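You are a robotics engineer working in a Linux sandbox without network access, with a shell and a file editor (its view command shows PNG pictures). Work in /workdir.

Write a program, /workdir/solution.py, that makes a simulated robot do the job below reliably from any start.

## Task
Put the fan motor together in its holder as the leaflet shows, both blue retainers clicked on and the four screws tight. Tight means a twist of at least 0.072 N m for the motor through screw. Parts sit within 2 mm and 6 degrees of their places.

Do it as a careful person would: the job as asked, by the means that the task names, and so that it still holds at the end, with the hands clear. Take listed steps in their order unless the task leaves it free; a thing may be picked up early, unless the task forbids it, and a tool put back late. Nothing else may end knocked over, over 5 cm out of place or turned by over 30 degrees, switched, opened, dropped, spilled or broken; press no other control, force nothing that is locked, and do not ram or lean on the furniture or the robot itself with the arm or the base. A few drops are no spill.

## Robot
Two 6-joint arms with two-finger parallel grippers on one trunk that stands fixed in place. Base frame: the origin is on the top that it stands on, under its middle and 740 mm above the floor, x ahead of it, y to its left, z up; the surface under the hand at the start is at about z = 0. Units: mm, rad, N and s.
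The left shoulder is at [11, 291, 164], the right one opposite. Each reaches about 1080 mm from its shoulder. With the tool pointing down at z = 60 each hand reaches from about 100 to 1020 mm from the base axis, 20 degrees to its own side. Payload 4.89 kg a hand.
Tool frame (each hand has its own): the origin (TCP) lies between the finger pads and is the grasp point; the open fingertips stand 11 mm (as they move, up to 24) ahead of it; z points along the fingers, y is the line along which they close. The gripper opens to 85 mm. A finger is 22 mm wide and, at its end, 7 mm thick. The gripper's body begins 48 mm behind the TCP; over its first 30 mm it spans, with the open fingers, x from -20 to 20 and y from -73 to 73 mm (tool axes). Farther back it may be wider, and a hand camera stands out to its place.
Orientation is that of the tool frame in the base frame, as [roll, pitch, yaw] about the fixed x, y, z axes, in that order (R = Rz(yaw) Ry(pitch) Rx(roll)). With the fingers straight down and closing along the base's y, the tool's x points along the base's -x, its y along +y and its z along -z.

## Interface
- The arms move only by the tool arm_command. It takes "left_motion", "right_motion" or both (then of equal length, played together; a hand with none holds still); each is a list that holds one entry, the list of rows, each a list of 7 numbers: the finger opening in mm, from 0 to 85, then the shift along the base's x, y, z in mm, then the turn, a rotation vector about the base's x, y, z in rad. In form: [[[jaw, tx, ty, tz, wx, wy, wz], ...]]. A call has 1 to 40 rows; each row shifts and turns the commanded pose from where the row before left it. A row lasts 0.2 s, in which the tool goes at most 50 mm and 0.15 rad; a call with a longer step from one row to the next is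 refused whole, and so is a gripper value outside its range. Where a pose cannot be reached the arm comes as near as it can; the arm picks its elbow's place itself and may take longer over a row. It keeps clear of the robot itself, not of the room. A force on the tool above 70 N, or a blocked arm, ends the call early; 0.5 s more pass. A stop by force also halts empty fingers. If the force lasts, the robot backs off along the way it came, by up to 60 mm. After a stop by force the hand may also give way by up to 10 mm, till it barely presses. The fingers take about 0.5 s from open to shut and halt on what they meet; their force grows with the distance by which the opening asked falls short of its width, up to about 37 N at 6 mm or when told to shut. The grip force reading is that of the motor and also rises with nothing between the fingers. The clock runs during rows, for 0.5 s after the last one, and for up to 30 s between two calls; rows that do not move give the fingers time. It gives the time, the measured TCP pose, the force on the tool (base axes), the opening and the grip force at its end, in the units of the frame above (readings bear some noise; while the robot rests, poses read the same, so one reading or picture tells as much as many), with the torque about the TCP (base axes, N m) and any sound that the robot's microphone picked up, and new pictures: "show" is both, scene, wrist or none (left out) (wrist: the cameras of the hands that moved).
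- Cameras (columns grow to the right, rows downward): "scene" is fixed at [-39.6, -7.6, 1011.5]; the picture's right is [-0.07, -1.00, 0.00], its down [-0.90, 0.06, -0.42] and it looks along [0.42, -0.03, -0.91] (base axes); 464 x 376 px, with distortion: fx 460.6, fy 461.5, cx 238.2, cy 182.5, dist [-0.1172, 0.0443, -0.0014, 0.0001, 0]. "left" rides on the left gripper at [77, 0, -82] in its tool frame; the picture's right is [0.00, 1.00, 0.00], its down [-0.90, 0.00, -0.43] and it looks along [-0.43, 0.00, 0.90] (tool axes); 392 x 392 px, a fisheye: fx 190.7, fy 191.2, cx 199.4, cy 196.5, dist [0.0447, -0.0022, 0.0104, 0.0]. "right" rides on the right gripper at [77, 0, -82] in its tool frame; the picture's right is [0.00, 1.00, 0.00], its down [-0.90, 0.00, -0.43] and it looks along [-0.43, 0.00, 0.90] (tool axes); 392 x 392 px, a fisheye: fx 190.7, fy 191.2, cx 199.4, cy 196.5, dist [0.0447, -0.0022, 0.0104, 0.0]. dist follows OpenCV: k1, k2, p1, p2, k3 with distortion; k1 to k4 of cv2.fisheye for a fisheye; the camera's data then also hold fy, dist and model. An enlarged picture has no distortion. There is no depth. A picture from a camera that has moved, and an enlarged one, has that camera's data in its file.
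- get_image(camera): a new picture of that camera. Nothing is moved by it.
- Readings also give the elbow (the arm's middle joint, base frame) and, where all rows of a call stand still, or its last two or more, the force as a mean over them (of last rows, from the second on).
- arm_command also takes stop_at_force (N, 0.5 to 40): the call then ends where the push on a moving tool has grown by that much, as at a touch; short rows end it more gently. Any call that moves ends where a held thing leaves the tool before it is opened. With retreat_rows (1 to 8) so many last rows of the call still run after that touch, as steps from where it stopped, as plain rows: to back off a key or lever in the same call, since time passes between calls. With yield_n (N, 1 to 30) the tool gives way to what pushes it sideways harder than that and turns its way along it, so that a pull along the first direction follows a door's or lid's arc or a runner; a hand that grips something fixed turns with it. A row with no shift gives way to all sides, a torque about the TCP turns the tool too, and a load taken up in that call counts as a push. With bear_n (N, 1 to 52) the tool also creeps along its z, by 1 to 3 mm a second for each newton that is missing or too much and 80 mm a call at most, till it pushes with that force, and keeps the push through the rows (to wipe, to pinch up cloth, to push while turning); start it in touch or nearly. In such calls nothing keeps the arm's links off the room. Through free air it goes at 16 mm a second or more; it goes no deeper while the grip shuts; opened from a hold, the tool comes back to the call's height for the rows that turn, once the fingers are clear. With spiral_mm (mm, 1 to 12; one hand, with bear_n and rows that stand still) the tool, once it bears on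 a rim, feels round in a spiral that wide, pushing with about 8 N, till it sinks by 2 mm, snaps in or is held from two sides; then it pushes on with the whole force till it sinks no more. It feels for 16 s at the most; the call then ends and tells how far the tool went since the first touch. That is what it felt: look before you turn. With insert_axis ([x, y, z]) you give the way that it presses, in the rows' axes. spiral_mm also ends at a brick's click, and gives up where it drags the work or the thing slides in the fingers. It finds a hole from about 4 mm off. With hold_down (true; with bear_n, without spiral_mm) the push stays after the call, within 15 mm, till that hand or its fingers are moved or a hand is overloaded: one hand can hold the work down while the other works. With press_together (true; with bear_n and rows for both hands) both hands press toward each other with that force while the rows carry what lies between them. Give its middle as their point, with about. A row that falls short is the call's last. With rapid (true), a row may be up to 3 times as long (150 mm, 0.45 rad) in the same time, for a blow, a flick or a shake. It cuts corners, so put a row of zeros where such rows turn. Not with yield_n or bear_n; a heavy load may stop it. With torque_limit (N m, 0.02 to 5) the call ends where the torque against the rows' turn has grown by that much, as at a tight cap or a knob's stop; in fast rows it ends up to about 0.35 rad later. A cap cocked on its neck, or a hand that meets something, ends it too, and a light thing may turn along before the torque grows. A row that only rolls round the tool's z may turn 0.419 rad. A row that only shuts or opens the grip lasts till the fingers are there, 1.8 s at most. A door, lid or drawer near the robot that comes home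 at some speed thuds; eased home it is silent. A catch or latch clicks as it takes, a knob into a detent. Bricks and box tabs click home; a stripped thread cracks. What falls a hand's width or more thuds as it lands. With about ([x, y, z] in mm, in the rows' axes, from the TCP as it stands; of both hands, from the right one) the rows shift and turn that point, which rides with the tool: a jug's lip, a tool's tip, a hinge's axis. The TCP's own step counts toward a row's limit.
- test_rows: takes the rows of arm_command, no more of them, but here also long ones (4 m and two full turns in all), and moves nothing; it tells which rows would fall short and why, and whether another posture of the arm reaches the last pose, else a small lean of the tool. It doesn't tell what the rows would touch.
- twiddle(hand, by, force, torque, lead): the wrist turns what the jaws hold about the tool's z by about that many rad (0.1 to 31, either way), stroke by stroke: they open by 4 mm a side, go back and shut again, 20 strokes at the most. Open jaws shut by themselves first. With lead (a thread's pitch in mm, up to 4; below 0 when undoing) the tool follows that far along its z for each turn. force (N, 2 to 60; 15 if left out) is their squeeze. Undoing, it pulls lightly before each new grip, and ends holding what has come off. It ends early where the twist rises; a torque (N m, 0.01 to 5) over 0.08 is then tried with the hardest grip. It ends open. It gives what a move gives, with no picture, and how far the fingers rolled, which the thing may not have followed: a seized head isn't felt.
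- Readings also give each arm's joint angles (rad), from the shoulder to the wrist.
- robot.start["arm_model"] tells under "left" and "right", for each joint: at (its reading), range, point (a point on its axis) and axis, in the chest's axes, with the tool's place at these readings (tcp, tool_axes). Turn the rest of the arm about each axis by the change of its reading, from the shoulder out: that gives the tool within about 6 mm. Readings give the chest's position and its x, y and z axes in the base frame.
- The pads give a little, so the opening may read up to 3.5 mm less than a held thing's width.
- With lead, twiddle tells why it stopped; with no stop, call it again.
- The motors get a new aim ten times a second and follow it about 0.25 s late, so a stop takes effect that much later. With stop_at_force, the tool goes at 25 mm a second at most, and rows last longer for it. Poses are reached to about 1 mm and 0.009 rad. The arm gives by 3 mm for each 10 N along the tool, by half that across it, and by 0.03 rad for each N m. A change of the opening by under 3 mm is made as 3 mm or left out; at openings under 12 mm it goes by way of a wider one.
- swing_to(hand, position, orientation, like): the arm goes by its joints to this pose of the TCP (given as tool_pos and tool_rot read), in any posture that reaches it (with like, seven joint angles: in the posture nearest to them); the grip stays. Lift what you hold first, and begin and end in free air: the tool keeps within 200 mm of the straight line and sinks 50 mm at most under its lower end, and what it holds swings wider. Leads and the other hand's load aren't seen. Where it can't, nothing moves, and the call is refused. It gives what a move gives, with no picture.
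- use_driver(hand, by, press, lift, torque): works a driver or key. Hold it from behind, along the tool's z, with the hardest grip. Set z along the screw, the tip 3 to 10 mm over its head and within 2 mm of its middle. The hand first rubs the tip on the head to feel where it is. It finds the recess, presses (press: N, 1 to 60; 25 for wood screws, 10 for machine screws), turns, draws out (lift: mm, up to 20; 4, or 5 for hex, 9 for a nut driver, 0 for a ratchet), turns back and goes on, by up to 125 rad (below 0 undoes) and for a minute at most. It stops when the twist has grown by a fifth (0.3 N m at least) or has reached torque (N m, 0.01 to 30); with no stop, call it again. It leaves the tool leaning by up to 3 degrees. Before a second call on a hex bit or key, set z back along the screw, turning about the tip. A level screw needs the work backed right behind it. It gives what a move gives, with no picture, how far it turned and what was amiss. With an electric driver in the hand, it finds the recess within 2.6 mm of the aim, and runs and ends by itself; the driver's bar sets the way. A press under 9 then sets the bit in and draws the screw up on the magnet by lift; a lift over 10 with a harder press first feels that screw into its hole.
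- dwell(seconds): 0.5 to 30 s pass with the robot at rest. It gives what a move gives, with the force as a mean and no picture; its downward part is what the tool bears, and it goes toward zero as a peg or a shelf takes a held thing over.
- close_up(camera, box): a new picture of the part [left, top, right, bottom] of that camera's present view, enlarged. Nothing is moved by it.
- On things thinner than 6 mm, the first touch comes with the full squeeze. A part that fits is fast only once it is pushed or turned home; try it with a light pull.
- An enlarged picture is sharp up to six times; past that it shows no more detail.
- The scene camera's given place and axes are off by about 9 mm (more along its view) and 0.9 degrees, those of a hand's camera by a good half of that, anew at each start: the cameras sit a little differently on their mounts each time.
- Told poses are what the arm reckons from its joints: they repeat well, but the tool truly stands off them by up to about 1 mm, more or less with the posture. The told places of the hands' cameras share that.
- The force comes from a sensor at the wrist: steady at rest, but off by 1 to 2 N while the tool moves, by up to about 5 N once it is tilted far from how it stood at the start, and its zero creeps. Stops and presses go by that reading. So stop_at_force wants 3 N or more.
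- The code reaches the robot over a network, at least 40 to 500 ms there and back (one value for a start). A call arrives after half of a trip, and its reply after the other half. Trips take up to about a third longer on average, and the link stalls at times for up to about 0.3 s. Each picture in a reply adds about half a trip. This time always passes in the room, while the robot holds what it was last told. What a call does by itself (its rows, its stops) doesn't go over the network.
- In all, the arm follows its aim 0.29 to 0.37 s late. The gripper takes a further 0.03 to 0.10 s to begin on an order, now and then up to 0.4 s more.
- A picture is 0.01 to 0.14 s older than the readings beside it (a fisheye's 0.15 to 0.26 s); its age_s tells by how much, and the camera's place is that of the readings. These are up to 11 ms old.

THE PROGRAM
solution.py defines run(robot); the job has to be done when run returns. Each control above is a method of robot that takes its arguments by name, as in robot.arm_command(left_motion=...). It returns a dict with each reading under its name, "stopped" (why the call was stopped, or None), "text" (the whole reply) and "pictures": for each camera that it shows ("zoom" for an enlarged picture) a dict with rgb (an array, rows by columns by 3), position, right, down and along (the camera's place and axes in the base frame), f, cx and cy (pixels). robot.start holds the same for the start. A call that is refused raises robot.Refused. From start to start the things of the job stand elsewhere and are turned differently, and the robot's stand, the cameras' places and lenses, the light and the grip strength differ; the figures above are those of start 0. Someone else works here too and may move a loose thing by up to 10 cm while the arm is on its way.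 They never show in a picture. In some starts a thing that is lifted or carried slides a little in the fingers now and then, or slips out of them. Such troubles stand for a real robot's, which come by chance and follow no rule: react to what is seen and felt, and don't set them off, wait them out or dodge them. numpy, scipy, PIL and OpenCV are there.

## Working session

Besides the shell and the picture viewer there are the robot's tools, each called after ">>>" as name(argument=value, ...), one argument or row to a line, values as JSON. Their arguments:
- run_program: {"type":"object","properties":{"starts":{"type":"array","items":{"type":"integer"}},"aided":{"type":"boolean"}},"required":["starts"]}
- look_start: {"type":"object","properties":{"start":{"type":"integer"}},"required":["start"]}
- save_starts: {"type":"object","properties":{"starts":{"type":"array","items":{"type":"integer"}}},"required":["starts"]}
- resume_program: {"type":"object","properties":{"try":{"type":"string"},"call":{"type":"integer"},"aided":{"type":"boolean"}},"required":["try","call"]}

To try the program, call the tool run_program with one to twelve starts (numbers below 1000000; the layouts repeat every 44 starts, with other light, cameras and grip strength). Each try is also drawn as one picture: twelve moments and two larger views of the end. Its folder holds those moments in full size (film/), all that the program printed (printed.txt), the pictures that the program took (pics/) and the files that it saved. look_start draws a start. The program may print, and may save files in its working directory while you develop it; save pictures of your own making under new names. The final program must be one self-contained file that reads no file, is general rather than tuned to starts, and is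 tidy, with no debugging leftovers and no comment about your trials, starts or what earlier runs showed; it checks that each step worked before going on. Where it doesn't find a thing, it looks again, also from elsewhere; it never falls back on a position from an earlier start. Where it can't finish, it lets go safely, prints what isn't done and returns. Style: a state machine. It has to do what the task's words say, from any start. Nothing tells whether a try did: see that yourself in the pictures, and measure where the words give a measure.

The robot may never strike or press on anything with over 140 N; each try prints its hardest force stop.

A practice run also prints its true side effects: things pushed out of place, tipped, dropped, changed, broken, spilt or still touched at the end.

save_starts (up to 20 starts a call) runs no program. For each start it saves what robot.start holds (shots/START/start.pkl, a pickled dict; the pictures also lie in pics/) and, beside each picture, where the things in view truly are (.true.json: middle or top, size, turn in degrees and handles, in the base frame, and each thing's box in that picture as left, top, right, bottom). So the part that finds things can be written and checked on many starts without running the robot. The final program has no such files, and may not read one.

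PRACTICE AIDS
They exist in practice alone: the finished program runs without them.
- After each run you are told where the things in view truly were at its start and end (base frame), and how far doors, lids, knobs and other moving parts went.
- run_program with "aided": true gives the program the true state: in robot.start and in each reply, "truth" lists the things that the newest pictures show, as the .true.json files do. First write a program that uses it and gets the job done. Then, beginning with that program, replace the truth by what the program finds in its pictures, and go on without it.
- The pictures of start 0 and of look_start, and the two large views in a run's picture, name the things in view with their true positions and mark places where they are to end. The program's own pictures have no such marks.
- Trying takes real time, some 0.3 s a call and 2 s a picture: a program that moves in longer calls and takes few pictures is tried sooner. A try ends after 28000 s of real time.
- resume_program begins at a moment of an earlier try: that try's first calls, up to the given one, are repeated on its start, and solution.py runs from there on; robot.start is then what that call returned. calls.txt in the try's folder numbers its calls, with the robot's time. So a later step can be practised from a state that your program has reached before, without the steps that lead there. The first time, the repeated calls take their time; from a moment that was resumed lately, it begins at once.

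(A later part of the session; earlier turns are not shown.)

```bash
cd /workdir && cat src/e_bench.py
```

```text
# ---------------------------------------------------------------- the bench

LEANS = np.radians([0, 15, -15, 30, -30, 45, -45])
OFFSETS = (0, 4, -4, 7, -7, 8.5, -8.5)    # of a part from the middle of the pads
AROUND = [radius * np.array([np.cos(a), np.sin(a), 0])
          for radius, n in ((1.1, 6), (2.2, 10)) for a in np.arange(n) * 2 * PI / n]
# Rounds of looking at the table: the hand (1: left, -1: right), its x and y, and its yaw.
ROUNDS = [[(1, 400, 285, 0.0), (-1, 400, -285, 0.0), (-1, 400, 0, 0.0)],
          [(1, 350, 330, 0.6), (1, 350, 60, -0.6), (-1, 350, -330, -0.6), (-1, 350, -60, 0.6)],
          [(1, 440, 240, -1.6), (1, 300, 40, 1.6), (-1, 440, -240, 1.6), (-1, 300, -40, -1.6)]]
TILES = grid([-250, -75, 100], [-95, 95])
CELLS = grid([-50, 50], [-50, 50])


@dataclass(eq=False)
class Grasp:
    """The tool's pose round a thing, and the pose that the thing then has in the tool's frame.
    From a grasp that isn't direct the thing can only be put aside."""
    cost: float
    tool: np.ndarray
    held: np.ndarray
    direct: bool
    hand: Hand = None

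    def __lt__(self, other):
        return self.cost < other.cost


def ways_to_take(thing):
    """All grasps that suit the thing as it lies, whatever stands round it."""
    kind, grip, axis = thing.kind, thing.kind.grip, thing.pose[:3, 2]
    first = yaw_of(thing.pose) if thing.upright else np.arctan2(axis[1], axis[0])
    tip, closed = fingertip(grip.width), finger_balls(grip.width)
    costs = {kind.rests[0][0] + lean: 25 + 10 * abs(lean) for lean in LEANS if not (thing.upright and kind.head)}
    costs.update({angle: 2 * n for n, angle in enumerate(grip.angles)})
    for angle, height, offset, lift in itertools.product(costs, grip.heights, OFFSETS, (0, 0.3, 0.6)):
        direct = angle in grip.angles
        depth = grip.depth + (0 if direct else grip.deeper)
        anchor, side = apply(thing.pose, height * UP), np.outer(-np.linspace(0, depth, 20), UP)
        floor = anchor[2] - depth if thing.upright else 0.7
        for yaw in first + np.arange(0, 2 * PI - 0.01, kind.period or PI / 12):
            ahead, left = np.array([[np.cos(yaw), np.sin(yaw), 0], [-np.sin(yaw), np.cos(yaw), 0]])
            lean = angle - np.arctan2(axis @ ahead, axis[2])
            if abs(axis @ left) > 0.13 or abs(lean) > 1.1:
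                continue
            tool = tool_pose(anchor, yaw, lean) @ posed([offset, 0, depth - tip])
            tool = shifted(tool, (max(floor - lowest(carried(closed, tool)), 0) + lift * depth) * UP)
            held = posed((anchor - tool[:3, 3]) @ tool[:3, :3] * [1, 0, 1], 0, angle - PI)
            x, _, z = apply(held, side).T
            bite = depth * np.mean((np.abs(x) < 9) & (z < tip + 0.01))
            held = held @ posed(-height * UP)
            drop = -lowest(carried(closed, inverse(held))) if grip.deeper else 0
            if bite > max(2.4, 0.35 * grip.depth) and drop < 3.5:
                cost = (costs[angle] + 0.8 * abs(x[0]) + 12 * (1 - bite / depth) + 2 * max(drop, 0)
                        + 1.5 * grip.heights.index(height) + 20 * abs(axis @ left))
                yield Grasp(cost, tool, held, direct)


def alike(pose, other, distance):
    return norm((pose - other)[:3, 3]) < distance and norm((pose - other)[:3, :3]) < 0.1


class Bench:
    """Both hands and all that is known of the table. While one hand works the other is parked."""

    def __init__(self, robot):
        self.hands = {1: Hand(robot, "left"), -1: Hand(robot, "right")}
        self.room = [Thing(POST, posed([-40, 0, 0]))]
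        self.room += [Thing(ARM_BASE, posed(at(hand.base, 0))) for hand in self.hands.values()]
        self.things = []     # what stands or lies about
        self.stack = []      # what has been put in its place
        self.ghosts = []     # what wasn't there at a closer look
        self.refused = []    # grasps that could not be made
        self.tiles = {}      # the pictures of each round

    def known(self, kind):
        return [thing for thing in self.things if thing.kind is kind]

    @property
    def obstacles(self):
        return self.things + self.stack

    def ceiling(self, point):
        """The height of what stands near point."""
        column = np.linspace(at(point, 0), at(point, 200), 21)
        return max([thing.top for thing in self.obstacles
                    if thing.kind is not LEAFLET and thing.distance(column).min() < 45], default=0)

    # -- moving

    def leeway(self, hand, poses, balls):
        """How far the arm keeps from itself, the other arm and the room at the poses, and its links
        from the things. balls fill its gripper."""
        postures = [hand.posture(pose) for pose in poses]
        if None in postures:
            return -np.inf
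        ends = [np.vstack([carried(balls, pose), p.lower[-2:]]) for pose, p in zip(poses, postures)]
        links = np.vstack([posture.lower for posture in postures])
        whole = np.vstack([links, *ends])
        return min(*(apart(end, posture.upper) for end, posture in zip(ends, postures)),
                   apart(whole, self.hands[-hand.outward].parked), gap(whole, self.room),
                   gap(links, self.obstacles) - 10)

    def clear(self, hand, poses, leeway, margin):
        balls = hand.balls()
        swept = np.vstack([carried(balls, pose) for pose in poses])
        return gap(swept, self.obstacles) > margin and self.leeway(hand, poses, balls) >= leeway

    def routes(self, hand, goal):
        """Lists of corners that lead up, across and down to goal, clear of all that is known:
        straight, in a bow away from the robot, or by a place where the wrist has room to turn."""
        start, balls = hand.pose, hand.balls()
        if not self.clear(hand, [goal], 0, 0.5):
            return
        leeway = min(8, *(self.leeway(hand, [pose], balls) - 2 for pose in (start, goal)))
        leeway = max(leeway, -12)
        rises = [next((rise for rise in range(0, 400, 20)
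                       if not self.clear(hand, [shifted(pose, (rise + 20) * UP)], leeway, 0)), 400)
                 for pose in (start, goal)]
        for bow in (0, 90, 180, None):
            for level in min(start[2, 3], goal[2, 3]) + 20 * np.arange(12) ** 1.3:
                up, over = (shifted(pose, np.clip(level - pose[2, 3], 0, rise) * UP)
                            for pose, rise in zip((start, goal), rises))
                a, b = hand.coordinates(up), hand.coordinates(over)
                x, y, _, yaw, lean = (a + b) / 2
                vias = ([tool_pose([340, 100 * hand.outward, level], *v[3:]) for v in (a, b)] if bow is None
                        else [tool_pose([x + bow, y, level], yaw, lean)])
                path = hand.path([up, *vias, over], 20)[1:]
                if min(lowest(carried(balls, pose)) for pose in path) > 40 and self.clear(hand, path, leeway, 10):
                    yield [up, *vias, over, goal]
                    break

    def travel(self, hand, goal, depth=0.0):
        """Takes the hand to goal if it can get there and sink by depth; returns whether it did."""
        for corners in self.routes(hand, goal):
            if goal is not hand.park:
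                self.park(self.hands[-hand.outward])
            objection = hand.objection(corners + [shifted(goal, -depth * UP)])
            if not objection:
                hand.move(*corners)
                return True
            if "no clear posture" in objection:
                break
        return False

    def park(self, hand):
        return alike(hand.pose, hand.park, 10) or self.travel(hand, hand.park)

    def effort(self, hand, tool, balls):
        """The hand's effort at the pose; it grows as the arm's leeway there and above shrinks."""
        leeway = self.leeway(hand, [shifted(tool, z * UP) for z in (0, 40, 80)], balls)
        return hand.effort(tool) + max(30 - leeway, 0) / 3 if leeway > 2 else np.inf

    # -- finding things

    def missing(self, wanted):
        return [kind for kind in dict.fromkeys(wanted) if len(self.known(kind)) < wanted.count(kind)]

    def credible(self, thing, eye):
        """Whether the thing is neither inside nor behind another, and no known ghost."""
        sight = balls_at(np.linspace(thing.middle, eye, 120), 0)
        ghosts = [ghost for ghost in self.ghosts if ghost.kind is thing.kind]
        return gap(sight, self.obstacles) > -0.5 and gap(sight[:1], ghosts) > 2

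    def add(self, thing):
        self.things.append(thing)
        if thing.kind is HOLDER:
            self.room[3:] = [Thing(WALL, thing.pose @ wall) for wall in WALLS]
        if thing.kind is DRIVER_STAND:
            self.things.append(Thing(DRIVER, thing.pose @ posed([0, 0, 6], -PI / 2)))
        if thing.kind is SCREW_BLOCK:
            self.things += [Thing(SCREW, thing.pose @ posed(place)) for place in SCREW_PLACES]

    def seek(self, kind, point, half, floors):
        """Looks twice, from above all things, for one of the kind near point; None if there is none."""
        x, y = np.clip(point[:2], (280, -330), (450, 330))
        hand, pictures = self.hands[1 if y > 0 else -1], []
        hand.jaw = 0.0
        for shift in ((0, -50), (0, 50), (90, -50), (90, 50)):
            if len(pictures) < 2 and self.travel(hand, tool_pose(at(np.add((x, y), shift), 275), 0)):
                pictures.append(hand.look(point, kind.span + half + 5))
        return next((thing for thing in locate(pictures, kind, point, half, floors) if thing.score > 0.45
                     and any(self.credible(thing, picture.eye) for picture in pictures)), None)

    def recognise(self, tiles, wanted):
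        """Adds what the tiles (picture, centre) show of the wanted things, usual rests first.
        What is doubtful gets a closer look."""
        for usual, kind in itertools.product((True, False), [HOLDER, *FIXTURES, *LOOSE]):
            rests, tries = kind.rests[:kind.usual] if usual else kind.rests[kind.usual:], 3
            if kind not in self.missing(wanted) or not rests:
                continue
            found = [(thing, picture) for picture, centre in tiles for cell in CELLS
                     for thing in spot(picture, kind, centre + cell, 50, rests, 1 + (kind.span < 25))]
            for thing, picture in sorted(found, key=lambda pair: -pair[0].score):
                if tries and thing.score > 0.35 and kind in self.missing(wanted) and self.credible(thing, picture.eye):
                    sure = kind is HOLDER or usual and thing.score > 0.65
                    if seen := thing if sure else self.seek(kind, thing.middle, 15, [0]):
                        self.add(seen)
                    else:
                        self.ghosts.append(thing)
                        tries -= 1

    def search(self, wanted):
        """Looks over the table, from ever new places, till all wanted things are known."""
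        for n, posts in enumerate(ROUNDS):
            if not self.missing(wanted):
                return
            if n not in self.tiles:
                self.tiles[n] = []
                for side, x, y, yaw in posts:
                    hand = self.hands[side]
                    hand.jaw = 0.0
                    if self.travel(hand, tool_pose([x, y, 350], yaw)):
                        self.tiles[n] += [(hand.look(at(c, 0), 150), c) for c in TILES + (x, y)]
            for picture, _ in self.tiles[n]:
                picture.correct()
            self.recognise(self.tiles[n], wanted)
        self.ghosts = []

    def find_leaflet(self):
        """It stands up at the far side, where a camera or a wrist could meet it."""
        for hand, y in itertools.product(self.hands.values(), (0, 100)):
            hand.jaw = 0.0
            if not self.known(LEAFLET) and self.travel(hand, tool_pose([380, y * hand.outward, 400], 0)):
                picture = hand.look([520, 0, 40], 380)
                found = [thing for cell in grid(range(470, 721, 60), range(-240, 241, 60))
                         for thing in spot(picture, LEAFLET, cell, 30, LEAFLET.rests)]
                self.things += sorted((t for t in found if t.score > 0.4), key=lambda t: -t.score)[:1]

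    def calibrate(self, pictures, height):
        """Each hand adds three views of the holder to its pictures and fits its camera to them."""
        holder, poses = self.known(HOLDER)[0], []
        for hand in self.hands.values():
            hand.jaw, hand.shift = 85.0, np.zeros(3)
            above = at(holder.middle, height)
            heading = hand.posture(tool_pose(above, 0)).heading
            for roll in (-2 * PI / 3, 0, 2 * PI / 3):
                if self.travel(hand, tool_pose(above, heading + roll)):
                    pictures[hand].append(hand.look(holder.middle, 90))
            if len(pictures[hand]) < 3:
                raise Trouble(f"the {hand.side} hand can't look at the holder from all sides")
            poses.append(hand.calibrate(pictures[hand], holder.pose))
        holder.pose = poses[1]
        self.hands[1].shift = at((poses[1] - poses[0])[:2, 3], 0)

    def view(self, hand, thing, height):
        """Two pictures of the thing from different sides, with the hand at height."""
        pictures, (x, y, _, yaw, _) = [], hand.coordinates(hand.pose)
        shape = thing.kind.head or thing.kind.shape
        point = apply(thing.pose, shape.middle)
        for swing in (0, 1, -1, 2, 0.5, -0.5):
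            if len(pictures) < 2 and self.travel(hand, tool_pose(at(point, height), yaw + swing * PI / 2)):
                pictures.append(hand.look(point, np.linalg.norm(shape.edges[:, :3] - shape.middle, axis=1).max() + 9))
        if len(pictures) < 2:
            raise Trouble(f"the {thing.kind.name} can't be looked at from two sides")
        return pictures

    def examine(self, hand, thing, afresh):
        """Corrects the thing's pose by a close look; forgets the thing if it isn't there."""
        kind = thing.kind
        stands = kind.head and thing.upright
        point = apply(thing.pose, kind.head.middle) if stands else thing.middle
        pictures = [hand.look(point, (3 * kind.radius if stands else kind.span) + 12)]
        best = measure(pictures, kind, thing.pose, 8, looseness(kind, thing.pose))
        if afresh and not stands and (best.score < 0.7 or not thing.upright):
            if any(self.travel(hand, shifted(hand.pose, side * hand.pose[:3, 1])) for side in (70, -70)):
                pictures.append(hand.look(point, kind.span + 12))
                best = next(iter(locate(pictures, kind, point, 10, [max(thing.bottom, 0)])), best)
        if best.score < 0.4:
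            self.things.remove(thing)
            self.ghosts.append(thing)
            raise Trouble(f"the {kind.name} is no longer where it was seen")
        thing.pose = best.pose

    # -- taking and leaving things

    def grasps(self, thing):
        """The grasps that keep clear of the other things, cheapest first."""
        grip = thing.kind.grip
        near = [other for other in self.obstacles if other is not thing and other.distance(thing.middle) < 350]
        balls = np.vstack([gripper_balls(grip.width + grip.spare), finger_balls(grip.width)])
        heap = sorted(ways_to_take(thing))
        while heap:
            grasp = heapq.heappop(heap)
            if grasp.hand:
                if not any(other.hand is grasp.hand and alike(other.tool, grasp.tool, 12) for other in self.refused):
                    yield grasp
                continue
            column = np.vstack([carried(balls, shifted(grasp.tool, z * UP)) for z in (0, 10, 25, 45, 70)])
            room = min(gap(column, near), lowest(column) + 12, 12)
            for hand in self.hands.values():
                effort = self.effort(hand, grasp.tool, balls) if room > 0.5 else np.inf
                if effort < np.inf:
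                    cost = grasp.cost + effort + 30 / (1 + room) - 30 / 13
                    heapq.heappush(heap, replace(grasp, cost=cost, hand=hand))

    def choose(self, kind):
        """The thing of the kind that is easiest to take; failing that, a part that lies next to one."""
        wanted = self.known(kind)
        neighbours = [thing for thing in self.things if thing.kind in LOOSE and thing.kind is not kind
                      and any(thing.distance(other.middle) < kind.span + 40 for other in wanted)]
        for things in (wanted, neighbours):
            costs = [next((grasp.cost for grasp in self.grasps(thing)), np.inf) for thing in things]
            if min(costs, default=np.inf) < np.inf:
                return things[np.argmin(costs)]
        self.refused = []
        raise Trouble(f"neither hand can get at a {kind.name}")

    def approach(self, thing):
        """Brings a hand above the best grasp that it can reach, and returns that."""
        grip = thing.kind.grip
        for grasp in self.grasps(thing):
            height = max(thing.top + 25, 60) - lowest(carried(finger_balls(grip.width), grasp.tool))
            grasp.hand.jaw = min(grip.width + grip.spare, 85)
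            self.refused.append(grasp)
            if self.travel(grasp.hand, shifted(grasp.tool, height * UP), height):
                return self.refused.pop()
        raise Trouble(f"neither hand can get at the {thing.kind.name}")

    def aim_at(self, thing):
        """Approaches and examines the thing till the hand stands right above its grasp."""
        grasp = self.approach(thing)
        for afresh in (True, False, False):
            before = grasp
            self.examine(grasp.hand, thing, afresh)
            grasp = self.approach(thing)
            if grasp.hand is before.hand and alike(grasp.tool, before.tool, 5):
                break
        return grasp

    def take(self, thing, grasp):
        hand, kind, grip = grasp.hand, thing.kind, thing.kind.grip
        hover, goal = hand.pose[2, 3], grasp.tool[:3, 3]
        above = goal + (grip.depth + 6) * UP
        self.refused.append(grasp)
        if hand.feel(above - hand.pose[:3, 3], 5, 5):
            raise Trouble(f"the fingers met something above the {kind.name}")
        hand.settle(above, tolerance=0.7)
        on_table = lowest(carried(finger_balls(grip.width), grasp.tool)) < 1.5
        if hand.feel(goal - 2.5 * on_table * UP - hand.pose[:3, 3], 4, 0.8 if on_table else 1.5):
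            if hand.pose[2, 3] > goal[2] + 2:
                raise Trouble(f"the fingers met something at the {kind.name}")
            hand.slide(0.7 * UP)
        self.refused = []
        hand.grip(grip.squeeze if grasp.direct else 0.94 * grip.squeeze)
        if not hand.spans(kind):
            raise Trouble(f"the fingers did not close on the {kind.name}")
        miss = (goal - hand.pose[:3, 3]) @ grasp.tool[:3, :3]
        hand.load = Thing(kind, shifted(grasp.held, miss * [1, 0, 1]))
        self.tiles = {}
        try:
            hand.slide((hover - hand.pose[2, 3]) * UP, 10)
            hand.check_load()
        finally:
            if hand.load:
                self.things.remove(thing)

    def bring(self, hand, poses, height, exactly=True):
        """Brings the held thing to height above that of the poses which suits the arm best."""
        def tool_for(pose):
            return shifted(pose, (height - pose[2, 3]) * UP) @ inverse(hand.load.pose)

        efforts = [self.effort(hand, pose @ inverse(hand.load.pose), hand.balls()) for pose in poses]
        for pose in (poses[n] for n in np.argsort(efforts) if efforts[n] < np.inf):
            if self.travel(hand, tool_for(pose), height - pose[2, 3]):
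                if exactly:
                    hand.check_load()
                    hand.move(tool_for(pose))
                return pose
        raise Trouble(f"the {hand.load.kind.name} can't be brought to its place")

    def lower(self, hand, entry, home):
        """Feels the held thing's foot down from entry to home, trying round about where it sticks."""
        foot, height = hand.load.pose[:3, 3], entry[2] + 2.5
        hand.settle(at(entry, hand.foot[2]), foot, 1.0)
        if hand.feel(at(entry, height + 2) - hand.foot, 5, 4):
            height = hand.foot[2] + 2.5
        offset, centre, deepest, around = np.zeros(3), np.zeros(3), np.inf, iter(())
        while offset is not None:
            share = np.clip((entry[2] - height) / (entry[2] - home[2]), 0, 1)
            hand.settle(at(entry + share * (home - entry), height) + centre + offset, foot)
            hand.feel(home + centre + offset - 1.5 * UP - hand.foot, 5, 1.3)
            if hand.foot[2] < home[2] + 1.8:
                return
            if hand.foot[2] < deepest - 2:
                centre, deepest, around = centre + offset, hand.foot[2], iter(AROUND)
            height, offset = hand.foot[2] + 2.5, next(around, None)
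            hand.slide(2.5 * UP)
        raise Trouble(f"the {hand.load.kind.name} does not go into its place")

    def let_go(self, hand):
        """Opens the fingers and lifts them clear."""
        thing = Thing(hand.load.kind, hand.pose @ hand.load.pose)
        hand.load = None
        hand.grip(thing.kind.grip.width + thing.kind.grip.spare)
        hand.slide((max(self.ceiling(thing.middle), thing.top, 40) + 20 - hand.tips) * UP)

    def set_down(self, hand):
        """Lowers the held thing till it rests on whatever is under it, and lets go."""
        if not hand.feel(min(15 - hand.bottom, 0) * UP, 5, 4):
            hand.feel(-20 * UP, 4, 1.5)
        self.let_go(hand)

    def withdraw(self, hand):
        """Lifts the hand clear of what stands round it; unless it has a load, it first opens."""
        rise = max(self.ceiling(hand.foot if hand.load else hand.pose[:3, 3]), 40) + 20 - hand.bottom
        if rise > 0:
            if not hand.load:
                hand.grip(hand.opening + 8)
            hand.slide(rise * UP)

    def put_aside(self, hand):
        """Sets the held thing down on a free spot, in its usual rest."""
        kind = hand.load.kind
        tilt, z = kind.rests[0]
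        spots = grid(range(160, 461, 20), range(-260, 261, 20), [0])
        spots = spots[[min(norm((spot - h.base)[:2]) for h in self.hands.values()) > 290 for spot in spots]]
        lying = [posed([0, 0, z], yaw, tilt) for yaw in np.arange(8) * PI / 4]
        poses = [shifted(pose, at(spot - Thing(kind, pose).middle, 0)) for spot in spots for pose in lying]
        axes = np.array([apply(pose, np.linspace([0, 0, 0], kind.height * UP, 7)) for pose in poses])
        rooms = np.min([thing.distance(axes).min(1) for thing in self.obstacles], 0) - kind.radius
        costs = np.linalg.norm(axes[:, 3] - hand.foot, axis=1) / 50 - np.minimum(rooms, 50)
        handy = (poses[n] for n in np.argsort(costs)[:150] if rooms[n] > 10
                 and self.effort(hand, poses[n] @ inverse(hand.load.pose), hand.balls()) < 10
                 and any(grasp.direct for grasp in itertools.islice(self.grasps(Thing(kind, poses[n])), 1)))
        pose = self.bring(hand, list(itertools.islice(handy, 6)), z + 55, exactly=False)
        self.set_down(hand)
        self.things.append(Thing(kind, pose))
```

```bash
cd /workdir && cat src/f_job.py; cat dev/tail.py
```

```text
# ---------------------------------------------------------------- the job

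@dataclass
class Step:
    """A part, the thing on whose axis it goes, the height of its foot when home and where it first
    meets the others, how far it is left to slide down by itself, and the hole that it goes into."""
    kind: Kind
    on: Kind
    foot: float
    entry: float
    slide: float = 0.0
    hole: tuple = (0.0, 0.0)


STEPS = [
    Step(REAR_SHIELD, HOLDER, 30, 35),
    Step(BUSH, REAR_SHIELD, 40, 45),
    Step(FELT, REAR_SHIELD, 40, 52),
    Step(RETAINER, REAR_SHIELD, 46, 49),
    Step(WASHER, REAR_SHIELD, 54.5, 57),
    Step(STATOR, REAR_SHIELD, 49, 60),
    Step(ROTOR, REAR_SHIELD, 8, 58),
    Step(SLEEVE, REAR_SHIELD, 81, 164, slide=10),
    Step(WASHER, REAR_SHIELD, 91, 164, slide=4),
    Step(FRONT_SHIELD, STATOR, 76, 144),
    *(Step(SCREW, FRONT_SHIELD, 57, 100.3, hole=hole) for hole in HOLES),
    Step(DRIVER, DRIVER_STAND, 6, 70),
    Step(BUSH, FRONT_SHIELD, 106, 164),
    Step(FELT, FRONT_SHIELD, 106, 118),
    Step(RETAINER, FRONT_SHIELD, 112, 157),
]
SHAFT_ENTRY = 140    # a part that meets the others higher than this goes over the shaft
TIGHT_HEAD = 104     # the height of a screw's head when it is driven home
TORQUE = 0.1
PATIENCE = 8         # troubles borne within one step

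State = Enum("State", "SURVEY FIND PICK PUT_ASIDE TIGHTEN PLACE CLICK CONFIRM RECOVER FINISH")


def sits(thing, home):
    """Whether the thing was seen well, and at the pose home."""
    if not thing or thing.score < 0.48 or tilt_of(thing.pose) > 0.09:
        return False
    miss = thing.middle - Thing(thing.kind, home).middle
    return norm(miss[:2]) < 2 + 0.03 * thing.kind.height and abs(miss[2]) < 2


class Job:
    """The state machine: each state is a method that does its work and returns the next state."""

    def __init__(self, robot):
        self.robot, self.bench = robot, Bench(robot)
        self.hand = self.bench.hands[-1]    # the one that worked last
        self.done, self.troubles, self.surveyed = 0, 0, False
        self.direct, self.offered, self.clicked = False, False, False
        self.shaft_top, self.tight = None, []

    def run(self):
        state = State.SURVEY
        while state:
            try:
                state = getattr(self, state.name.lower())()
            except (Trouble, self.robot.Refused) as trouble:
                print(f"{state.name.lower()}: {trouble}")
                self.troubles += 1
                if state is State.FINISH:
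                    return
                state = State.RECOVER if self.troubles < PATIENCE else State.FINISH

    @property
    def step(self):
        return STEPS[self.done]

    @property
    def wanted(self):
        return FIXTURES + [step.kind for step in STEPS[self.done:]]

    def fitted(self, kind):
        return [thing for thing in self.bench.obstacles if thing.kind is kind][-1]

    @property
    def home(self):
        """The pose in which the present step's part is to end."""
        base = self.fitted(self.step.on).pose
        return posed(at(apply(base, [*self.step.hole, 0]), self.step.foot), yaw_of(base))

    def sight(self, kind, pose):
        """The part near pose in the stack, measured from two sides."""
        height = max(self.bench.ceiling(pose[:3, 3]), Thing(kind, pose).top) + 45
        pictures = self.bench.view(self.hand, Thing(kind, pose), height)
        return measure(pictures, kind, pose, 1.5 + 0.03 * kind.height,
                       (1.5, 1.5, 2, 0.02, 0.02, 0.03 * bool(kind.period)))

    def survey(self):
        bench = self.bench
        bench.search([HOLDER])
        if not bench.known(HOLDER):
            raise Trouble("the holder is nowhere to be seen")
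        pictures = {hand: [] for hand in bench.hands.values()}
        bench.calibrate(pictures, 240)
        bench.find_leaflet()
        bench.search(self.wanted)
        bench.calibrate(pictures, 115)
        self.surveyed = True
        return State.FIND

    def find(self):
        if self.done == len(STEPS):
            return State.FINISH
        kind = self.step.kind
        if kind in self.bench.missing(self.wanted):
            self.bench.search(self.wanted)
        if not self.bench.known(kind):
            raise Trouble(f"no {kind.name} is to be seen")
        if self.step.entry > SHAFT_ENTRY:
            rotor = self.sight(ROTOR, posed(at(self.home[:3, 3], 8)))
            top = apply(rotor.pose, [0, 0, ROTOR.height])
            self.shaft_top = top if rotor.score > 0.45 else self.home[:3, 3]
        return State.PICK

    def pick(self):
        bench = self.bench
        thing = bench.choose(self.step.kind)
        grasp = bench.aim_at(thing)
        self.hand, self.direct = grasp.hand, grasp.direct and thing.kind is self.step.kind
        bench.take(thing, grasp)
        if not self.direct:
            return State.PUT_ASIDE
        return State.TIGHTEN if thing.kind is DRIVER else State.PLACE

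    def put_aside(self):
        self.bench.put_aside(self.hand)
        return State.PICK

    def tighten(self):
        bench, hand = self.bench, self.hand
        screws = [thing for thing in bench.stack if thing.kind is SCREW and thing not in self.tight]
        if not screws:
            return State.PLACE
        head, height = apply(screws[0].pose, [0, 0, SCREW.height]), bench.ceiling(screws[0].middle) + 15
        bench.bring(hand, [posed(head, hand.coordinates(hand.pose)[3])], height)
        tip = hand.load.pose[:3, 3]
        if hand.feel(head + 9 * UP - hand.foot, 5, 5):
            raise Trouble("the driver met something above the screw")
        hand.settle(head + 6 * UP, tip)
        stopped = hand.note(self.robot.use_driver(hand=hand.side, by=100, press=10, lift=4, torque=TORQUE))
        depth = hand.foot[2]
        hand.slide((height - depth) * UP, 10)
        if "twist" not in stopped or depth > TIGHT_HEAD + 1:
            raise Trouble(f"the screw did not come tight: {stopped}")
        self.tight.append(screws[0])
        return State.TIGHTEN

    def place(self):
        bench, hand, step, home = self.bench, self.hand, self.step, self.home
        if step.kind is SCREW:
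            yaws = np.arctan2(step.hole[1], step.hole[0]) + PI + np.array([0, 0.3, -0.3])
        else:
            yaws = {DRIVER: [-PI / 2], ROTOR: np.arange(8) * PI / 4}.get(step.kind, np.arange(4) * PI / 2)
        end, self.offered = home[:3, 3] + step.slide * UP, True
        bench.bring(hand, [posed(end, yaw_of(home) + yaw) for yaw in yaws], bench.ceiling(end) + 15)
        bench.lower(hand, at(self.shaft_top if step.entry > SHAFT_ENTRY else end, step.entry), end)
        bench.let_go(hand)
        return State.CONFIRM

    def click(self):
        """Presses on the retainer's collar with the fingers a little apart, the shaft between them."""
        hand, top = self.hand, self.home[:3, 3] + RETAINER.height * UP
        hover, hand.heard = hand.pose[2, 3], ""
        hand.grip(12)
        tips = [0, 0, fingertip(hand.opening)]
        hand.settle(at(top, hand.tips), tips)
        if hand.feel(top + 4 * UP - apply(hand.pose, tips), 5, 4):
            raise Trouble("the fingers met something above the retainer")
        hand.settle(top + 3 * UP, tips)
        if not hand.feel(-6 * UP, 5, 1):
            raise Trouble("the fingers did not meet the retainer")
        for force in (15, 25, 35, 45, 52):
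            if "snap" not in hand.heard:
                hand.play(hand.still(6), bear_n=force)
        self.clicked = "snap" in hand.heard
        hand.slide((hover - hand.pose[2, 3]) * UP)
        if not self.clicked:
            raise Trouble("the retainer did not click")
        return State.CONFIRM

    def confirm(self):
        kind, home = self.step.kind, self.home
        if kind is DRIVER:
            home = home @ posed(0.0, -PI / 2)
        thing = self.sight(kind, home)
        if not sits(thing, home):
            holder = self.fitted(HOLDER).middle
            floors = np.arange(0, self.bench.ceiling(holder), 20)
            thing = self.bench.seek(kind, at(holder, floors[-1] / 2), 55, floors)
        if not sits(thing, home):
            self.bench.things += [thing] if thing else []
            self.offered = self.clicked = False
            raise Trouble(f"the {kind.name} does not sit in its place")
        if kind is RETAINER and not self.clicked:
            return State.CLICK
        self.bench.stack.append(thing)
        self.done, self.troubles, self.offered, self.clicked = self.done + 1, 0, False, False
        return State.FIND

    def recover(self):
        """Gets the hand clear and takes the step up again from as far as it has come."""
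        self.bench.tiles = {}
        self.bench.withdraw(self.hand)
        if not self.surveyed:
            return State.SURVEY
        if not self.hand.load:
            return State.CONFIRM if self.offered else State.FIND
        if self.step.kind is DRIVER:
            return State.TIGHTEN
        if self.direct and self.troubles % 2:
            return State.PLACE
        self.offered = False
        return State.PUT_ASIDE

    def finish(self):
        for step in STEPS[self.done:]:
            print(f"not done: {step.kind.name}")
        self.bench.withdraw(self.hand)
        if self.hand.load:
            self.bench.put_aside(self.hand)
        for hand in self.bench.hands.values():
            self.bench.park(hand)


def run(robot):
    Job(robot).run()


# ======================================================== development only
import pickle as _pickle, time as _time, traceback as _tb, sys as _sys
np.set_printoptions(precision=2, suppress=True, linewidth=220)
_LOG = open('log.txt', 'w'); _META = []; _N = [0]; _JOB = [None]; _TRUTH = {}; _CLOCK = [0.0]
_NAME = {'rear end shield': REAR_SHIELD, 'wound stator': STATOR, 'front end shield': FRONT_SHIELD, 'motor rotor': ROTOR, 'black spacer sleeve': SLEEVE,
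         'oil felt ring': FELT, 'bronze bush': BUSH, 'red thrust washer': WASHER, 'blue bearing retainer': RETAINER, 'motor through screw': SCREW}
def log(*a): print('%4d %6.1f' % (_N[0], _CLOCK[0]), *a, file=_LOG, flush=True)
def _show(t):
    p = t.pose
    return '%s foot %s mid %s yaw %.1f tilt %.1f sc %.2f' % (t.kind.name, p[:3, 3], t.middle, np.degrees(yaw_of(p)), np.degrees(tilt_of(p)), t.score)
def _true(kind, point):
    c = [t for t in _TRUTH.get('now', []) if _NAME.get(t['name']) is kind or (kind is DRIVER and 'driver' in t['name'])]
    if not c: return ''
    t = min(c, key=lambda t: norm(np.subtract(t['centre'], point)))
    return '| TRUE %s yaw %s tilt %s z %s d=%s' % (t['centre'], t.get('yaw'), t.get('tilt'), t.get('foot_top_z'), np.subtract(point, t['centre']))
def _rot(e): return Rotation.from_euler('xyz', e).as_matrix()
class _Robot:
    def __init__(s, r): s._r = r; s.start = r.start; s.Refused = r.Refused
    def __getattr__(s, name):
        f = getattr(s._r, name)
        def call(**k):
            _N[0] += 1
            try: r = f(**k)
            except s.Refused as e:
                log('  REFUSED', name, e); raise
            _CLOCK[0] = r.get('clock', _CLOCK[0])
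            if name == 'close_up': _TRUTH['now'] = r.get('truth', [])
            elif name == 'test_rows':
                if 'short' in r['text']: log('  test', r['text'][:5], r['text'].split('(')[1][:150])
            else:
                side = k.get('hand') or ('left' if 'left_motion' in k else 'right')
                why = (r['stopped'] or '').replace('the force on the tool changed by as much as was asked', 'TOUCH').split('; the commanded')[0].split('): ', 1)[-1]
                log('   .', name[:3], side[0], len(k.get(side + '_motion', [[]])[0]), {a: b for a, b in k.items() if 'motion' not in a} or '', np.array(r[side + '_tool_pos']), np.degrees(yaw_and_lean(_rot(r[side + '_tool_rot']))).round(), 'F', np.array(r[side + '_ft_force']),
                    'w', r[side + '_gripper_width'], 'g', r[side + '_grip_force'], why, r.get('heard') or '', r.get('turned') or '')
                if name == 'use_driver': log('   text', [l for l in r['text'].split('\n') if not any(q in l for q in ('tool_', '_force', 'torque:', 'gripper_w', 'joint', 'elbow', 'chest', 'clock'))])
            return r
        return call
def _wrap(owner, name, after=None, before=None):
    f = getattr(owner, name)
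    def g(*a, **k):
        if before: before(*a, **k)
        try: r = f(*a, **k)
        except Trouble as e:
            if after and name in ('check_load',): after(None, *a, **k)
            raise
        if after: after(r, *a, **k)
        return r
    setattr(owner, name, g)
def _look(p, h, point, radius):
    _META.append(dict(n=_N[0], side=h.side, told=h.told, opening=h.opening, mount=h.mount, bias=h.bias, shift=h.shift, point=np.array(point), radius=radius, who=_sys._getframe(2).f_code.co_name,
                      load=h.load and (h.load.kind.name, h.load.pose), truth=_TRUTH['now'], step=_JOB[0].done))
    _pickle.dump(_META, open('meta.pkl', 'wb'))
_wrap(Hand, 'look', _look)
_wrap(Hand, 'calibrate', lambda r, h, *a: log('calibrated', h.side, h.mount[:3, 3], Rotation.from_matrix(h.mount[:3, :3]).as_rotvec() * 1000, 'bias', h.bias, 'holder', r[:2, 3], np.degrees(yaw_of(r))))
def _load(r, h):
    t = Thing(h.load.kind, h.pose @ h.load.pose, h.load.score)
    log('load', h.side, 'in tool', h.load.pose[:3, 3], _show(t), _true(t.kind, t.middle))
_wrap(Hand, 'check_load', _load, lambda h: log('  nominal', h.load.pose[:3, 3]))
_wrap(Bench, 'add', lambda r, b, t: log('found', _show(t)))
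_wrap(Bench, 'seek', lambda r, b, k, p, *a: log('seek', k.name, p, '->', r and _show(r), _true(k, p if r is None else r.middle)))
_wrap(Bench, 'find_leaflet', lambda r, b: log('leaflet', [_show(t) for t in b.known(LEAFLET)]))
_wrap(Bench, 'examine', lambda r, b, h, t, a: log('examined', _show(t), _true(t.kind, t.middle)))
_wrap(Bench, 'approach', lambda r, b, t: log('grasp', r.hand.side, r.tool[:3, 3], np.degrees(yaw_and_lean(r.tool)), 'held', r.held[:3, 3], '' if r.direct else 'INDIRECT'))
_wrap(Bench, 'lower', lambda r, b, h, e, home: log('lowered foot', h.foot, 'home', home))
_wrap(Job, 'sight', lambda r, j, k, p: log('sighted', _show(r), 'miss', r.middle - Thing(k, p).middle, _true(k, r.middle)))
_locate = locate
def locate(pictures, kind, *a):
    r = _locate(pictures, kind, *a)
    log('  locate', kind.name, ['%.2f t%.0f a%.0f %s' % (t.score, np.degrees(tilt_of(t.pose)), np.degrees(np.arctan2(t.pose[1, 2], t.pose[0, 2])), t.middle.round()) for t in r[:3]])
    return r
_measure = measure
def measure(pictures, kind, *a):
    t = _measure(pictures, kind, *a)
    log('  measure', kind.name, '%.2f' % t.score, 'tint', pictures[0].tint(kind.shape, t.pose))
    return t
for _s in State:
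    def _b(j, _s=_s):
        log('== STATE', _s.name, j.done, STEPS[j.done].kind.name if j.done < len(STEPS) else '', 'cpu %.0f' % _time.process_time())
        _pickle.dump(dict(state=_s.name, done=j.done, hand=j.hand.outward, things=[(t.kind.name, t.pose) for t in j.bench.things], stack=[(t.kind.name, t.pose) for t in j.bench.stack]), open('state_%d.pkl' % _N[0], 'wb'))
    _wrap(Job, _s.name.lower(), None, _b)
_print = print
def print(*a, **k):
    _print(*a, **k)
    if 'file' not in k: log('PRINT', *a)
def run(robot):
    job = _JOB[0] = Job(_Robot(robot))
    try: job.run()
    except Exception:
        log(_tb.format_exc()); raise
    log('END done', job.done, 'cpu %.0f' % _time.process_time())
```

```bash
cd /workdir && cat src/b_vision.py; cat dev/ed.py; cat dev/f.sh; cat dev/sum.sh; cat lg; cat dev/plan.py; ls; ls runs 2>/dev/null | tail -30
```

```text
# ---------------------------------------------------------------- pictures

def fingertip(opening):
    """How far the fingertips stand ahead of the TCP."""
    return np.sqrt(57.5 ** 2 - (opening / 2 - 5.5) ** 2) - 33.0


def camera_pose(data):
    u, _, vt = np.linalg.svd(np.array([data["right"], data["down"], data["along"]], float).T)
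    pose = posed(data["position"])
    pose[:3, :3] = u @ vt
    return pose


class Picture:
    """An enlarged picture of a hand's camera, with the hand's pose and opening at the time."""

    def __init__(self, data, hand):
        self.rgb = np.asarray(data["rgb"], np.float32)
        self.smooth = cv2.GaussianBlur(self.rgb, (0, 0), 0.7)
        self.f, self.centre = data["f"], np.array([data["cx"], data["cy"]])
        self.told, self.hand = camera_pose(data), hand
        self.told_tool, self.opening = hand.told, hand.opening
        self.correct()

    def correct(self):
        """Takes over the hand's present calibration."""
        self.tool = shifted(self.told_tool, self.hand.shift)
        self.camera = shifted(self.told, self.hand.shift - self.hand.bias) @ self.hand.mount
        self.eye = self.camera[:3, 3]

    def project(self, points):
        v = (np.asarray(points, float) - self.eye) @ self.camera[:3, :3]
        return self.centre + self.f * v[..., :2] / np.maximum(v[..., 2:], 1.0)

    def pixel_size(self, point):
        return norm(point - self.eye) / self.f

    def inside(self, pixels):
        return ((pixels > 1) & (pixels < np.array(self.rgb.shape[1::-1]) - 2)).all(-1)

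    def shows(self, points):
        """Which points are in the picture and not behind the hand's own fingers."""
        tool = inverse(self.tool)
        p, eye = apply(tool, points)[:, None], apply(tool, self.eye)
        share = (p[..., :1] - np.array([[-11], [0], [11]])) / (p[..., :1] - eye[0] + 1e-6)
        sight = p + (eye - p) * np.clip(share, 0, 1)
        back = fingertip(self.opening) - sight[..., 2]
        aside = np.abs(sight[..., 1]) - self.opening / 2
        finger = (back > -1) & (aside > -0.3) & (aside < np.where(back > 17, 33, 9))
        behind = ((finger | (back > 68)) & (np.abs(sight[..., 0]) < 11.1)).any(1)
        return self.inside(self.project(points)) & ~behind

    def outline(self, shape, pose):
        outline = shape.outline(pose, self.eye)
        return outline[self.shows(apply(pose, outline[:, :3]))]

    def sample(self, pixels):
        q = np.asarray(pixels, np.float32)
        return cv2.remap(self.smooth, q[..., 0], q[..., 1], cv2.INTER_LINEAR,
                         borderMode=cv2.BORDER_REPLICATE)

    def edges(self, outline, reach):
        """For each outline point the edge found across it: its pixel, normal and weight."""
        uv = self.project(outline[:, :3])
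        along = unit(self.project(outline[:, :3] + 0.1 * outline[:, 3:]) - uv)
        normal = along[:, ::-1] * [-1, 1]
        steps = np.arange(-reach - 1, reach + 1.01, 0.5)
        across = uv[:, None] + normal[:, None] * steps[None, :, None]
        profile = sum(self.sample(across + along[:, None] * side) for side in (-1.5, 0, 1.5)) / 3
        slope = np.linalg.norm(profile[:, 2:] - profile[:, :-2], axis=2)
        peak = (slope[:, 1:-1] >= slope[:, 2:]) & (slope[:, 1:-1] > slope[:, :-2])
        score = slope[:, 1:-1] * peak * np.exp(-0.5 * (steps[2:-2] / (0.7 * reach)) ** 2)
        i, k = np.arange(len(uv)), score.argmax(1) + 1
        a, b, c = slope[i, k - 1], slope[i, k], slope[i, k + 1]
        shift = steps[k + 1] + 0.5 * np.clip(0.5 * (a - c) / np.minimum(a - 2 * b + c, -1e-6), -1, 1)
        contrast = b / (profile[i, k + 1].mean(1) + 20)
        weight = (score.max(1) > 0) * (contrast > 0.04) * np.minimum(contrast / 0.15, 1)
        return uv + normal * shift[:, None], normal, weight

    def edge_field(self, pixels, spacing):
        """The edges at a grid of pixels that lie spacing apart: complex numbers whose angle is
        twice that of the edge's normal, and whose length is near 1 on a clear edge."""
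        blurred = cv2.GaussianBlur(self.rgb, (0, 0), max(0.4 * spacing, 0.5))
        image = cv2.remap(blurred, *np.float32(pixels).transpose(2, 0, 1), cv2.INTER_LINEAR)
        first, second = (cv2.Sobel(np.log(image + 25), cv2.CV_32F, *order, scale=1 / 8)
                         for order in ((0, 1), (1, 0)))
        gradient = first + 1j * second
        valid = cv2.erode(np.uint8(self.inside(pixels)), np.ones((3, 3)))
        return valid * (gradient ** 2).sum(2) / ((np.abs(gradient) ** 2).sum(2) + 0.003)

    def tint(self, shape, pose):
        """The thing's colour against the table round it: redness, yellowness and brightness."""
        skin = apply(pose, shape.showing(shape.skin, apply(inverse(pose), self.eye))[:, :3])
        radius = np.linalg.norm(shape.edges[:, :2], axis=1).max()
        table = np.vstack([circle(radius + gap, 0, pose[:2, 3])[:, :3] for gap in (6, 14, 30)])
        colours = [np.log(self.sample(self.project(p[self.shows(p)])[None])[0] + 12)
                   if self.shows(p).any() else np.zeros((1, 3)) for p in (skin, table)]
        own, ground = (c @ np.array([[1, -1, 0], [0, 1, -1], [0, 1, 0]]).T for c in colours)
        ground = ground[ground[:, :2].sum(1) <= np.median(ground[:, :2].sum(1))]
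        return np.median(own, 0) - np.median(ground, 0)


def adjust(pictures, shape, pose_of, spread, reaches, near=0.8):
    """Finds the parameters (0 give or take spread) that lay the shape on the pictures' edges.

    Returns them, and the share of the outline that then lies near an edge (pixels)."""
    spread = np.array(spread, float)
    free, x, share = np.flatnonzero(spread), np.zeros(len(spread)), 0.0
    for reach in reaches:
        pose = pose_of(x)
        outlines = [(picture, picture.outline(shape, pose)) for picture in pictures]
        seen = [(picture, outline[:, :3], *picture.edges(placed(outline, pose), reach))
                for picture, outline in outlines if len(outline) > 8]
        if not seen:
            return x, 0.0

        def misses(x):
            pose = pose_of(x)
            return np.concatenate([((picture.project(apply(pose, points)) - pixel) * normal).sum(1)
                                   for picture, points, pixel, normal, _ in seen])

        found, miss = np.concatenate([s[4] for s in seen]), misses(x)
        slopes = 100 * np.stack([misses(x + trial / 100) - miss for trial in np.diag(spread)[free]], 1)
        step = np.zeros(len(free))
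        for _ in range(6):
            weight = 0.3 * found / (1 + ((miss + slopes @ step) / max(0.4, reach / 5)) ** 2)
            step = -np.linalg.solve((slopes.T * weight) @ slopes + np.eye(len(free)),
                                    (slopes.T * weight) @ miss + x[free] / spread[free])
        x[free] += step * spread[free]
        share = float(np.mean(np.sqrt(found) * (np.abs(misses(x)) < near)))
    return x, share


def fit(pictures, shape, pose, spread, reach=1.5, frame=None):
    """The shape's pose, from a guess that is within reach (mm), and the share of its edges found.

    spread: how far the guess may be off along and about the axes of frame."""
    frame = posed(apply(pose, shape.middle)) if frame is None else frame
    size = pictures[0].pixel_size(apply(pose, shape.middle))
    reaches = [*np.geomspace(max(reach / size, 2), 2, 5), max(1.5, 0.25 / size)]
    x, share = adjust(pictures, shape, lambda x: nudged(pose, x, frame), spread, reaches,
                      max(0.8, 0.2 / size))
    return nudged(pose, x, frame), share


def search(picture, shape, poses, half, scale, count=1):
    """Slides each of the poses level by up to half; gives the best (score, pose) of count places."""
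    n, eye, centre = int(half / scale), picture.eye, apply(poses[0], shape.middle)
    traces = []
    for pose in poses:
        whole = placed(shape.outline(pose, eye), pose)
        outline = whole[whole[:, 2] < 0.3 * centre[2] + 0.7 * eye[2]]
        p, q = (eye + (v - eye) * (centre[2] - eye[2]) / (v[:, 2:] - eye[2])
                for v in (outline[:, :3], outline[:, :3] + 0.1 * outline[:, 3:]))
        weights = np.complex64(-(unit((q - p)[:, :2]) @ [1, -1j]) ** 2 / len(whole))
        traces.append((np.rint((p - centre)[:, :2] / scale).astype(int), weights))
    margin = max(np.abs(cells).max(initial=0) for cells, _ in traces)
    steps = np.arange(-margin - n, margin + n + 1) * scale
    level = centre + np.stack(np.meshgrid(steps, steps, [0.0], indexing="ij"), -1)[:, :, 0]
    field = picture.edge_field(picture.project(level), scale / picture.pixel_size(centre))
    windows = sliding_window_view(np.complex64(field), (2 * n + 1, 2 * n + 1))
    scores = np.array([np.tensordot(weights, windows[tuple((cells + margin).T)], 1).real
                       for cells, weights in traces])
    best = scores.max(0)
    peaks = np.argwhere(best == cv2.dilate(best, np.ones((9, 9))))
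    return [(float(best[i, k]), shifted(poses[scores[:, i, k].argmax()], at([i - n, k - n], 0) * scale))
            for i, k in peaks[np.argsort(-best[tuple(peaks.T)])[:count]]]


def rate(picture, shape, pose, moves, scale):
    """How well the outline lies on the picture's edges after each of many small moves of the pose."""
    spacing = max(scale / picture.pixel_size(apply(pose, shape.middle)), 1)
    columns, rows = (np.arange(0, size, spacing) for size in picture.rgb.shape[1::-1])
    field = picture.edge_field(np.stack(np.meshgrid(columns, rows), -1), spacing)
    outline = placed(picture.outline(shape, pose), pose)
    p, q = (picture.project(v @ moves[:, :3, :3].transpose(0, 2, 1) + moves[:, None, :3, 3])
            for v in (outline[:, :3], outline[:, :3] + 0.1 * outline[:, 3:]))
    cells = np.clip(np.rint(p / spacing), 0, [len(columns) - 1, len(rows) - 1]).astype(int)
    match = -(unit(q - p) @ [-1j, 1]) ** 2 * field[cells[..., 1], cells[..., 0]]
    return match.real.sum(1) / max(len(outline), 20)
def ed(name,*pairs):
    import glob
    p=glob.glob(f'/workdir/src/{name}*.py')[0] if len(name)==1 else name; s=open(p).read()
    for a,b in zip(pairs[::2],pairs[1::2]):
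        assert s.count(a)==1,(name,s.count(a),a)
        s=s.replace(a,b)
    open(p,'w').write(s)
#!/bin/sh
# f.sh RUN PATTERN before after [width] [nth]
cd /workdir
n=$(grep "$2" runs/$1/log.txt | sed -n "${6:-1}p" | awk '{print $1}'); echo "# $1"
W=400 ./lg $1 $((n-$3)) $((n+$4)) a | grep -v "STATE\|measure\|nominal" | sed "s/    \. arm//; s/  */ /g; s/{'stop_at_force': \(.\)}/s\1/; s/^ *\([0-9]*\) [0-9.]* /\1 /; s/ foot \[[^]]*\] mid / /" | cut -c1-${5:-150}
#!/bin/sh
# sum.sh RUNPREFIX : troubles and ends
cd /workdir/runs
for r in $1_start*; do echo "# $r $(tail -1 $r/log.txt | cut -c1-60)"; grep "PRINT\|Error\|REFUSED" $r/log.txt | grep -v "not done" | sed 's/PRINT //; s/; the commanded.*//' | cut -c1-${W:-150} | head -${N:-8}; done
#!/bin/sh
# lg run from to [all]
if [ -n "$4" ]; then awk -v a=$2 -v b=$3 '$1>=a && $1<=b' /workdir/runs/$1/log.txt | cut -c1-${W:-190}
else awk -v a=$2 -v b=$3 '$1>=a && $1<=b' /workdir/runs/$1/log.txt | grep -v "   \. \|  test \|nominal\|not done" | cut -c1-${W:-190}; fi
exec(open('/workdir/dev/lab.py').read())
import copy
T=pickle.load(open('/workdir/dev/truth20.pkl','rb'))
class Fake:
    class Refused(Exception): pass
    def __init__(s,n):
        s.start=pickle.load(open(f'/workdir/shots/{n}/start.pkl','rb')); s.r={k:v for k,v in s.start.items() if k!='pictures'}; s.r['stopped']=None; s.n=0; s.rows=0; s.hold={}
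    def test_rows(s,**k): return {'text':'ok'}
    def arm_command(s,left_motion=None,right_motion=None,**k):
        side='left' if left_motion else 'right'; r=s.r=dict(s.r); s.n+=1
        p=np.array(r[side+'_tool_pos'],float);R=Rotation.from_euler('xyz',r[side+'_tool_rot'])
        for row in (left_motion or right_motion)[0]:
            p=p+row[1:4];R=Rotation.from_rotvec(row[4:])*R; s.rows+=1
        r[side+'_tool_pos']=p;r[side+'_tool_rot']=R.as_euler('xyz');r[side+'_gripper_width']=max(row[0],s.hold.get(side,0));r[side+'_grip_force']=20
        return r
def true_thing(t):
    k=NAME[t['name']];tilt=np.radians(t['tilt']);yaw=np.radians(t['yaw'])
    if t['tilt']<3: return Thing(k,posed(at(t['centre'],max(t['centre'][2]-k.height/2,0) if t['centre'][2]-k.height/2>2 else 0),yaw))
    p=posed([0,0,0],yaw-PI/2 if k is ROTOR else -PI/2,tilt);return Thing(k,shifted(p,np.array(t['centre'])-Thing(k,p).middle))
def setup(n,shift=(0,0)):
    f=Fake(n);job=Job(f);b=job.bench
    sc=[true_thing(t) for t in T[n] if t['name'] in NAME and NAME[t['name']] is not SCREW]
    screws=[t['centre'] for t in T[n] if NAME.get(t['name']) is SCREW]
    h=np.array([screws[0][0]-90,min((-75,-25,25,75),key=lambda y:sum(min(abs(c[1]-(y-210+o)) for o in (45,15,-15,-45)) for c in screws))])+shift
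    for t in sc: t.pose=shifted(t.pose,at(shift,0))
    b.add(Thing(HOLDER,posed(at(h,0))))
    for k,o in ((SCREW_BLOCK,(90,-210)),(DRIVER_STAND,(100,-360)),(ROTOR_STAND,(85,245)),(BATTEN,(-15,-285))): b.add(Thing(k,posed(at(h+o,0))))
    b.things+=sc
    b.things.append(Thing(LEAFLET,posed(at(h+(219,0),0),0,np.radians(35))))
    return f,job,b

def trial(n,shift=(0,0)):
    f,job,b=setup(n,np.array(shift));notes=[];t0=time.time()
    h=b.known(HOLDER)[0]
    if any(shift) and any(gap(balls_at(t.middle[None],0),b.room)<t.kind.radius for t in b.things if t.kind.grip): return None
    def check(hand): pass
    Hand.check_load=check
    try:
        for side,x,y,yaw in sum(ROUNDS,[]):
            b.hands[side].jaw=0.
            if not b.travel(b.hands[side],tool_pose([x,y,350],yaw)): notes.append(f'post{side,x,y}')
        for t in b.things:
            if t.kind.grip and t.kind not in (DRIVER,SCREW):
                x,y=np.clip(t.middle[:2],(280,-330),(450,330));hand=b.hands[1 if y>0 else -1]
                if sum(b.travel(hand,tool_pose([x+q,y+s,275],0)) for s in (-50,50) for q in (0,90))<2: notes.append(f'seek{x,y}')
        for job.done,step in enumerate(STEPS):
            for k in range(3):
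                if not b.known(step.kind): notes.append('absent '+step.kind.name);break
                thing=b.choose(step.kind)
                g=b.approach(thing);hand=g.hand;hover=hand.pose[2,3];b.refused=[]
                hand.slide(g.tool[:3,3]-hand.pose[:3,3]);f.hold[hand.side]=thing.kind.grip.width;hand.grip(thing.kind.grip.squeeze)
                hand.load=Thing(thing.kind,g.held);b.things.remove(thing);hand.slide((hover-hand.pose[2,3])*UP)
                off=(inverse(g.tool)@thing.pose)[:3,3]-g.held[:3,3]
                if not g.direct or abs(g.held[0,3])>5 and step.kind is not ROTOR or norm(off)>1.5: notes.append('%s%s x%.0f l%.0f %s%s'%('' if g.direct else 'IND ',thing.kind.name,apply(g.held,thing.kind.grip.heights[0]*UP)[0],np.degrees(yaw_and_lean(g.tool)[1]),hand.side[0],thing.middle[:2].round()))
                if g.direct and thing.kind is step.kind: break
                b.put_aside(hand);f.hold={}
            if not hand.load: b.stack.append(Thing(step.kind,job.home));continue
            if step.kind is DRIVER:
                for sc in [t for t in b.stack if t.kind is SCREW]:
                    b.bring(hand,[posed(apply(sc.pose,[0,0,52]),hand.coordinates(hand.pose)[3])],b.ceiling(sc.middle)+15)
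            job.hand=hand;job.shaft_top=job.home[:3,3]
            b.lower=lambda hand,e,home: hand.slide(home-hand.foot)
            job.place();f.hold={};hand.grip(hand.jaw)
            home=job.home
            class P: pass
            hand.look=lambda *a: None
            b.view(hand,Thing(step.kind,home),max(b.ceiling(home[:3,3]),Thing(step.kind,home).top)+45)
            b.stack.append(Thing(step.kind,home))
        for hand in b.hands.values():
            if not b.park(hand): notes.append('nopark')
    except Trouble as e: notes.append(f'TROUBLE {job.done} {e} at {thing.middle.round()}')
    return f'{n} {shift} h={h.middle[:2]} t={time.time()-t0:.0f} rows={f.rows} {notes}'
if __name__=='__main__':
    for a in sys.argv[1:]:
        v=[int(x) for x in a.split(',')]
        r=trial(v[0],tuple(v[1:]) or (0,0))
        if r: print(r,flush=True)
__pycache__
build.sh
dev
lg
pics
runs
shots
solution.py
src
start0
t.png
t2.png
tile.py
021_start0
021_start1
022_start0
022_start1
022_start2
022_start3
023_start0
023_start1
023_start10
023_start11
023_start2
023_start3
023_start4
023_start5
023_start6
023_start7
023_start8
023_start9
024_start0
025_start44
025_start45
025_start47
025_start50
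025_start52
025_start54
025_start55
025_start57
025_start59
025_start9
026_start44
```

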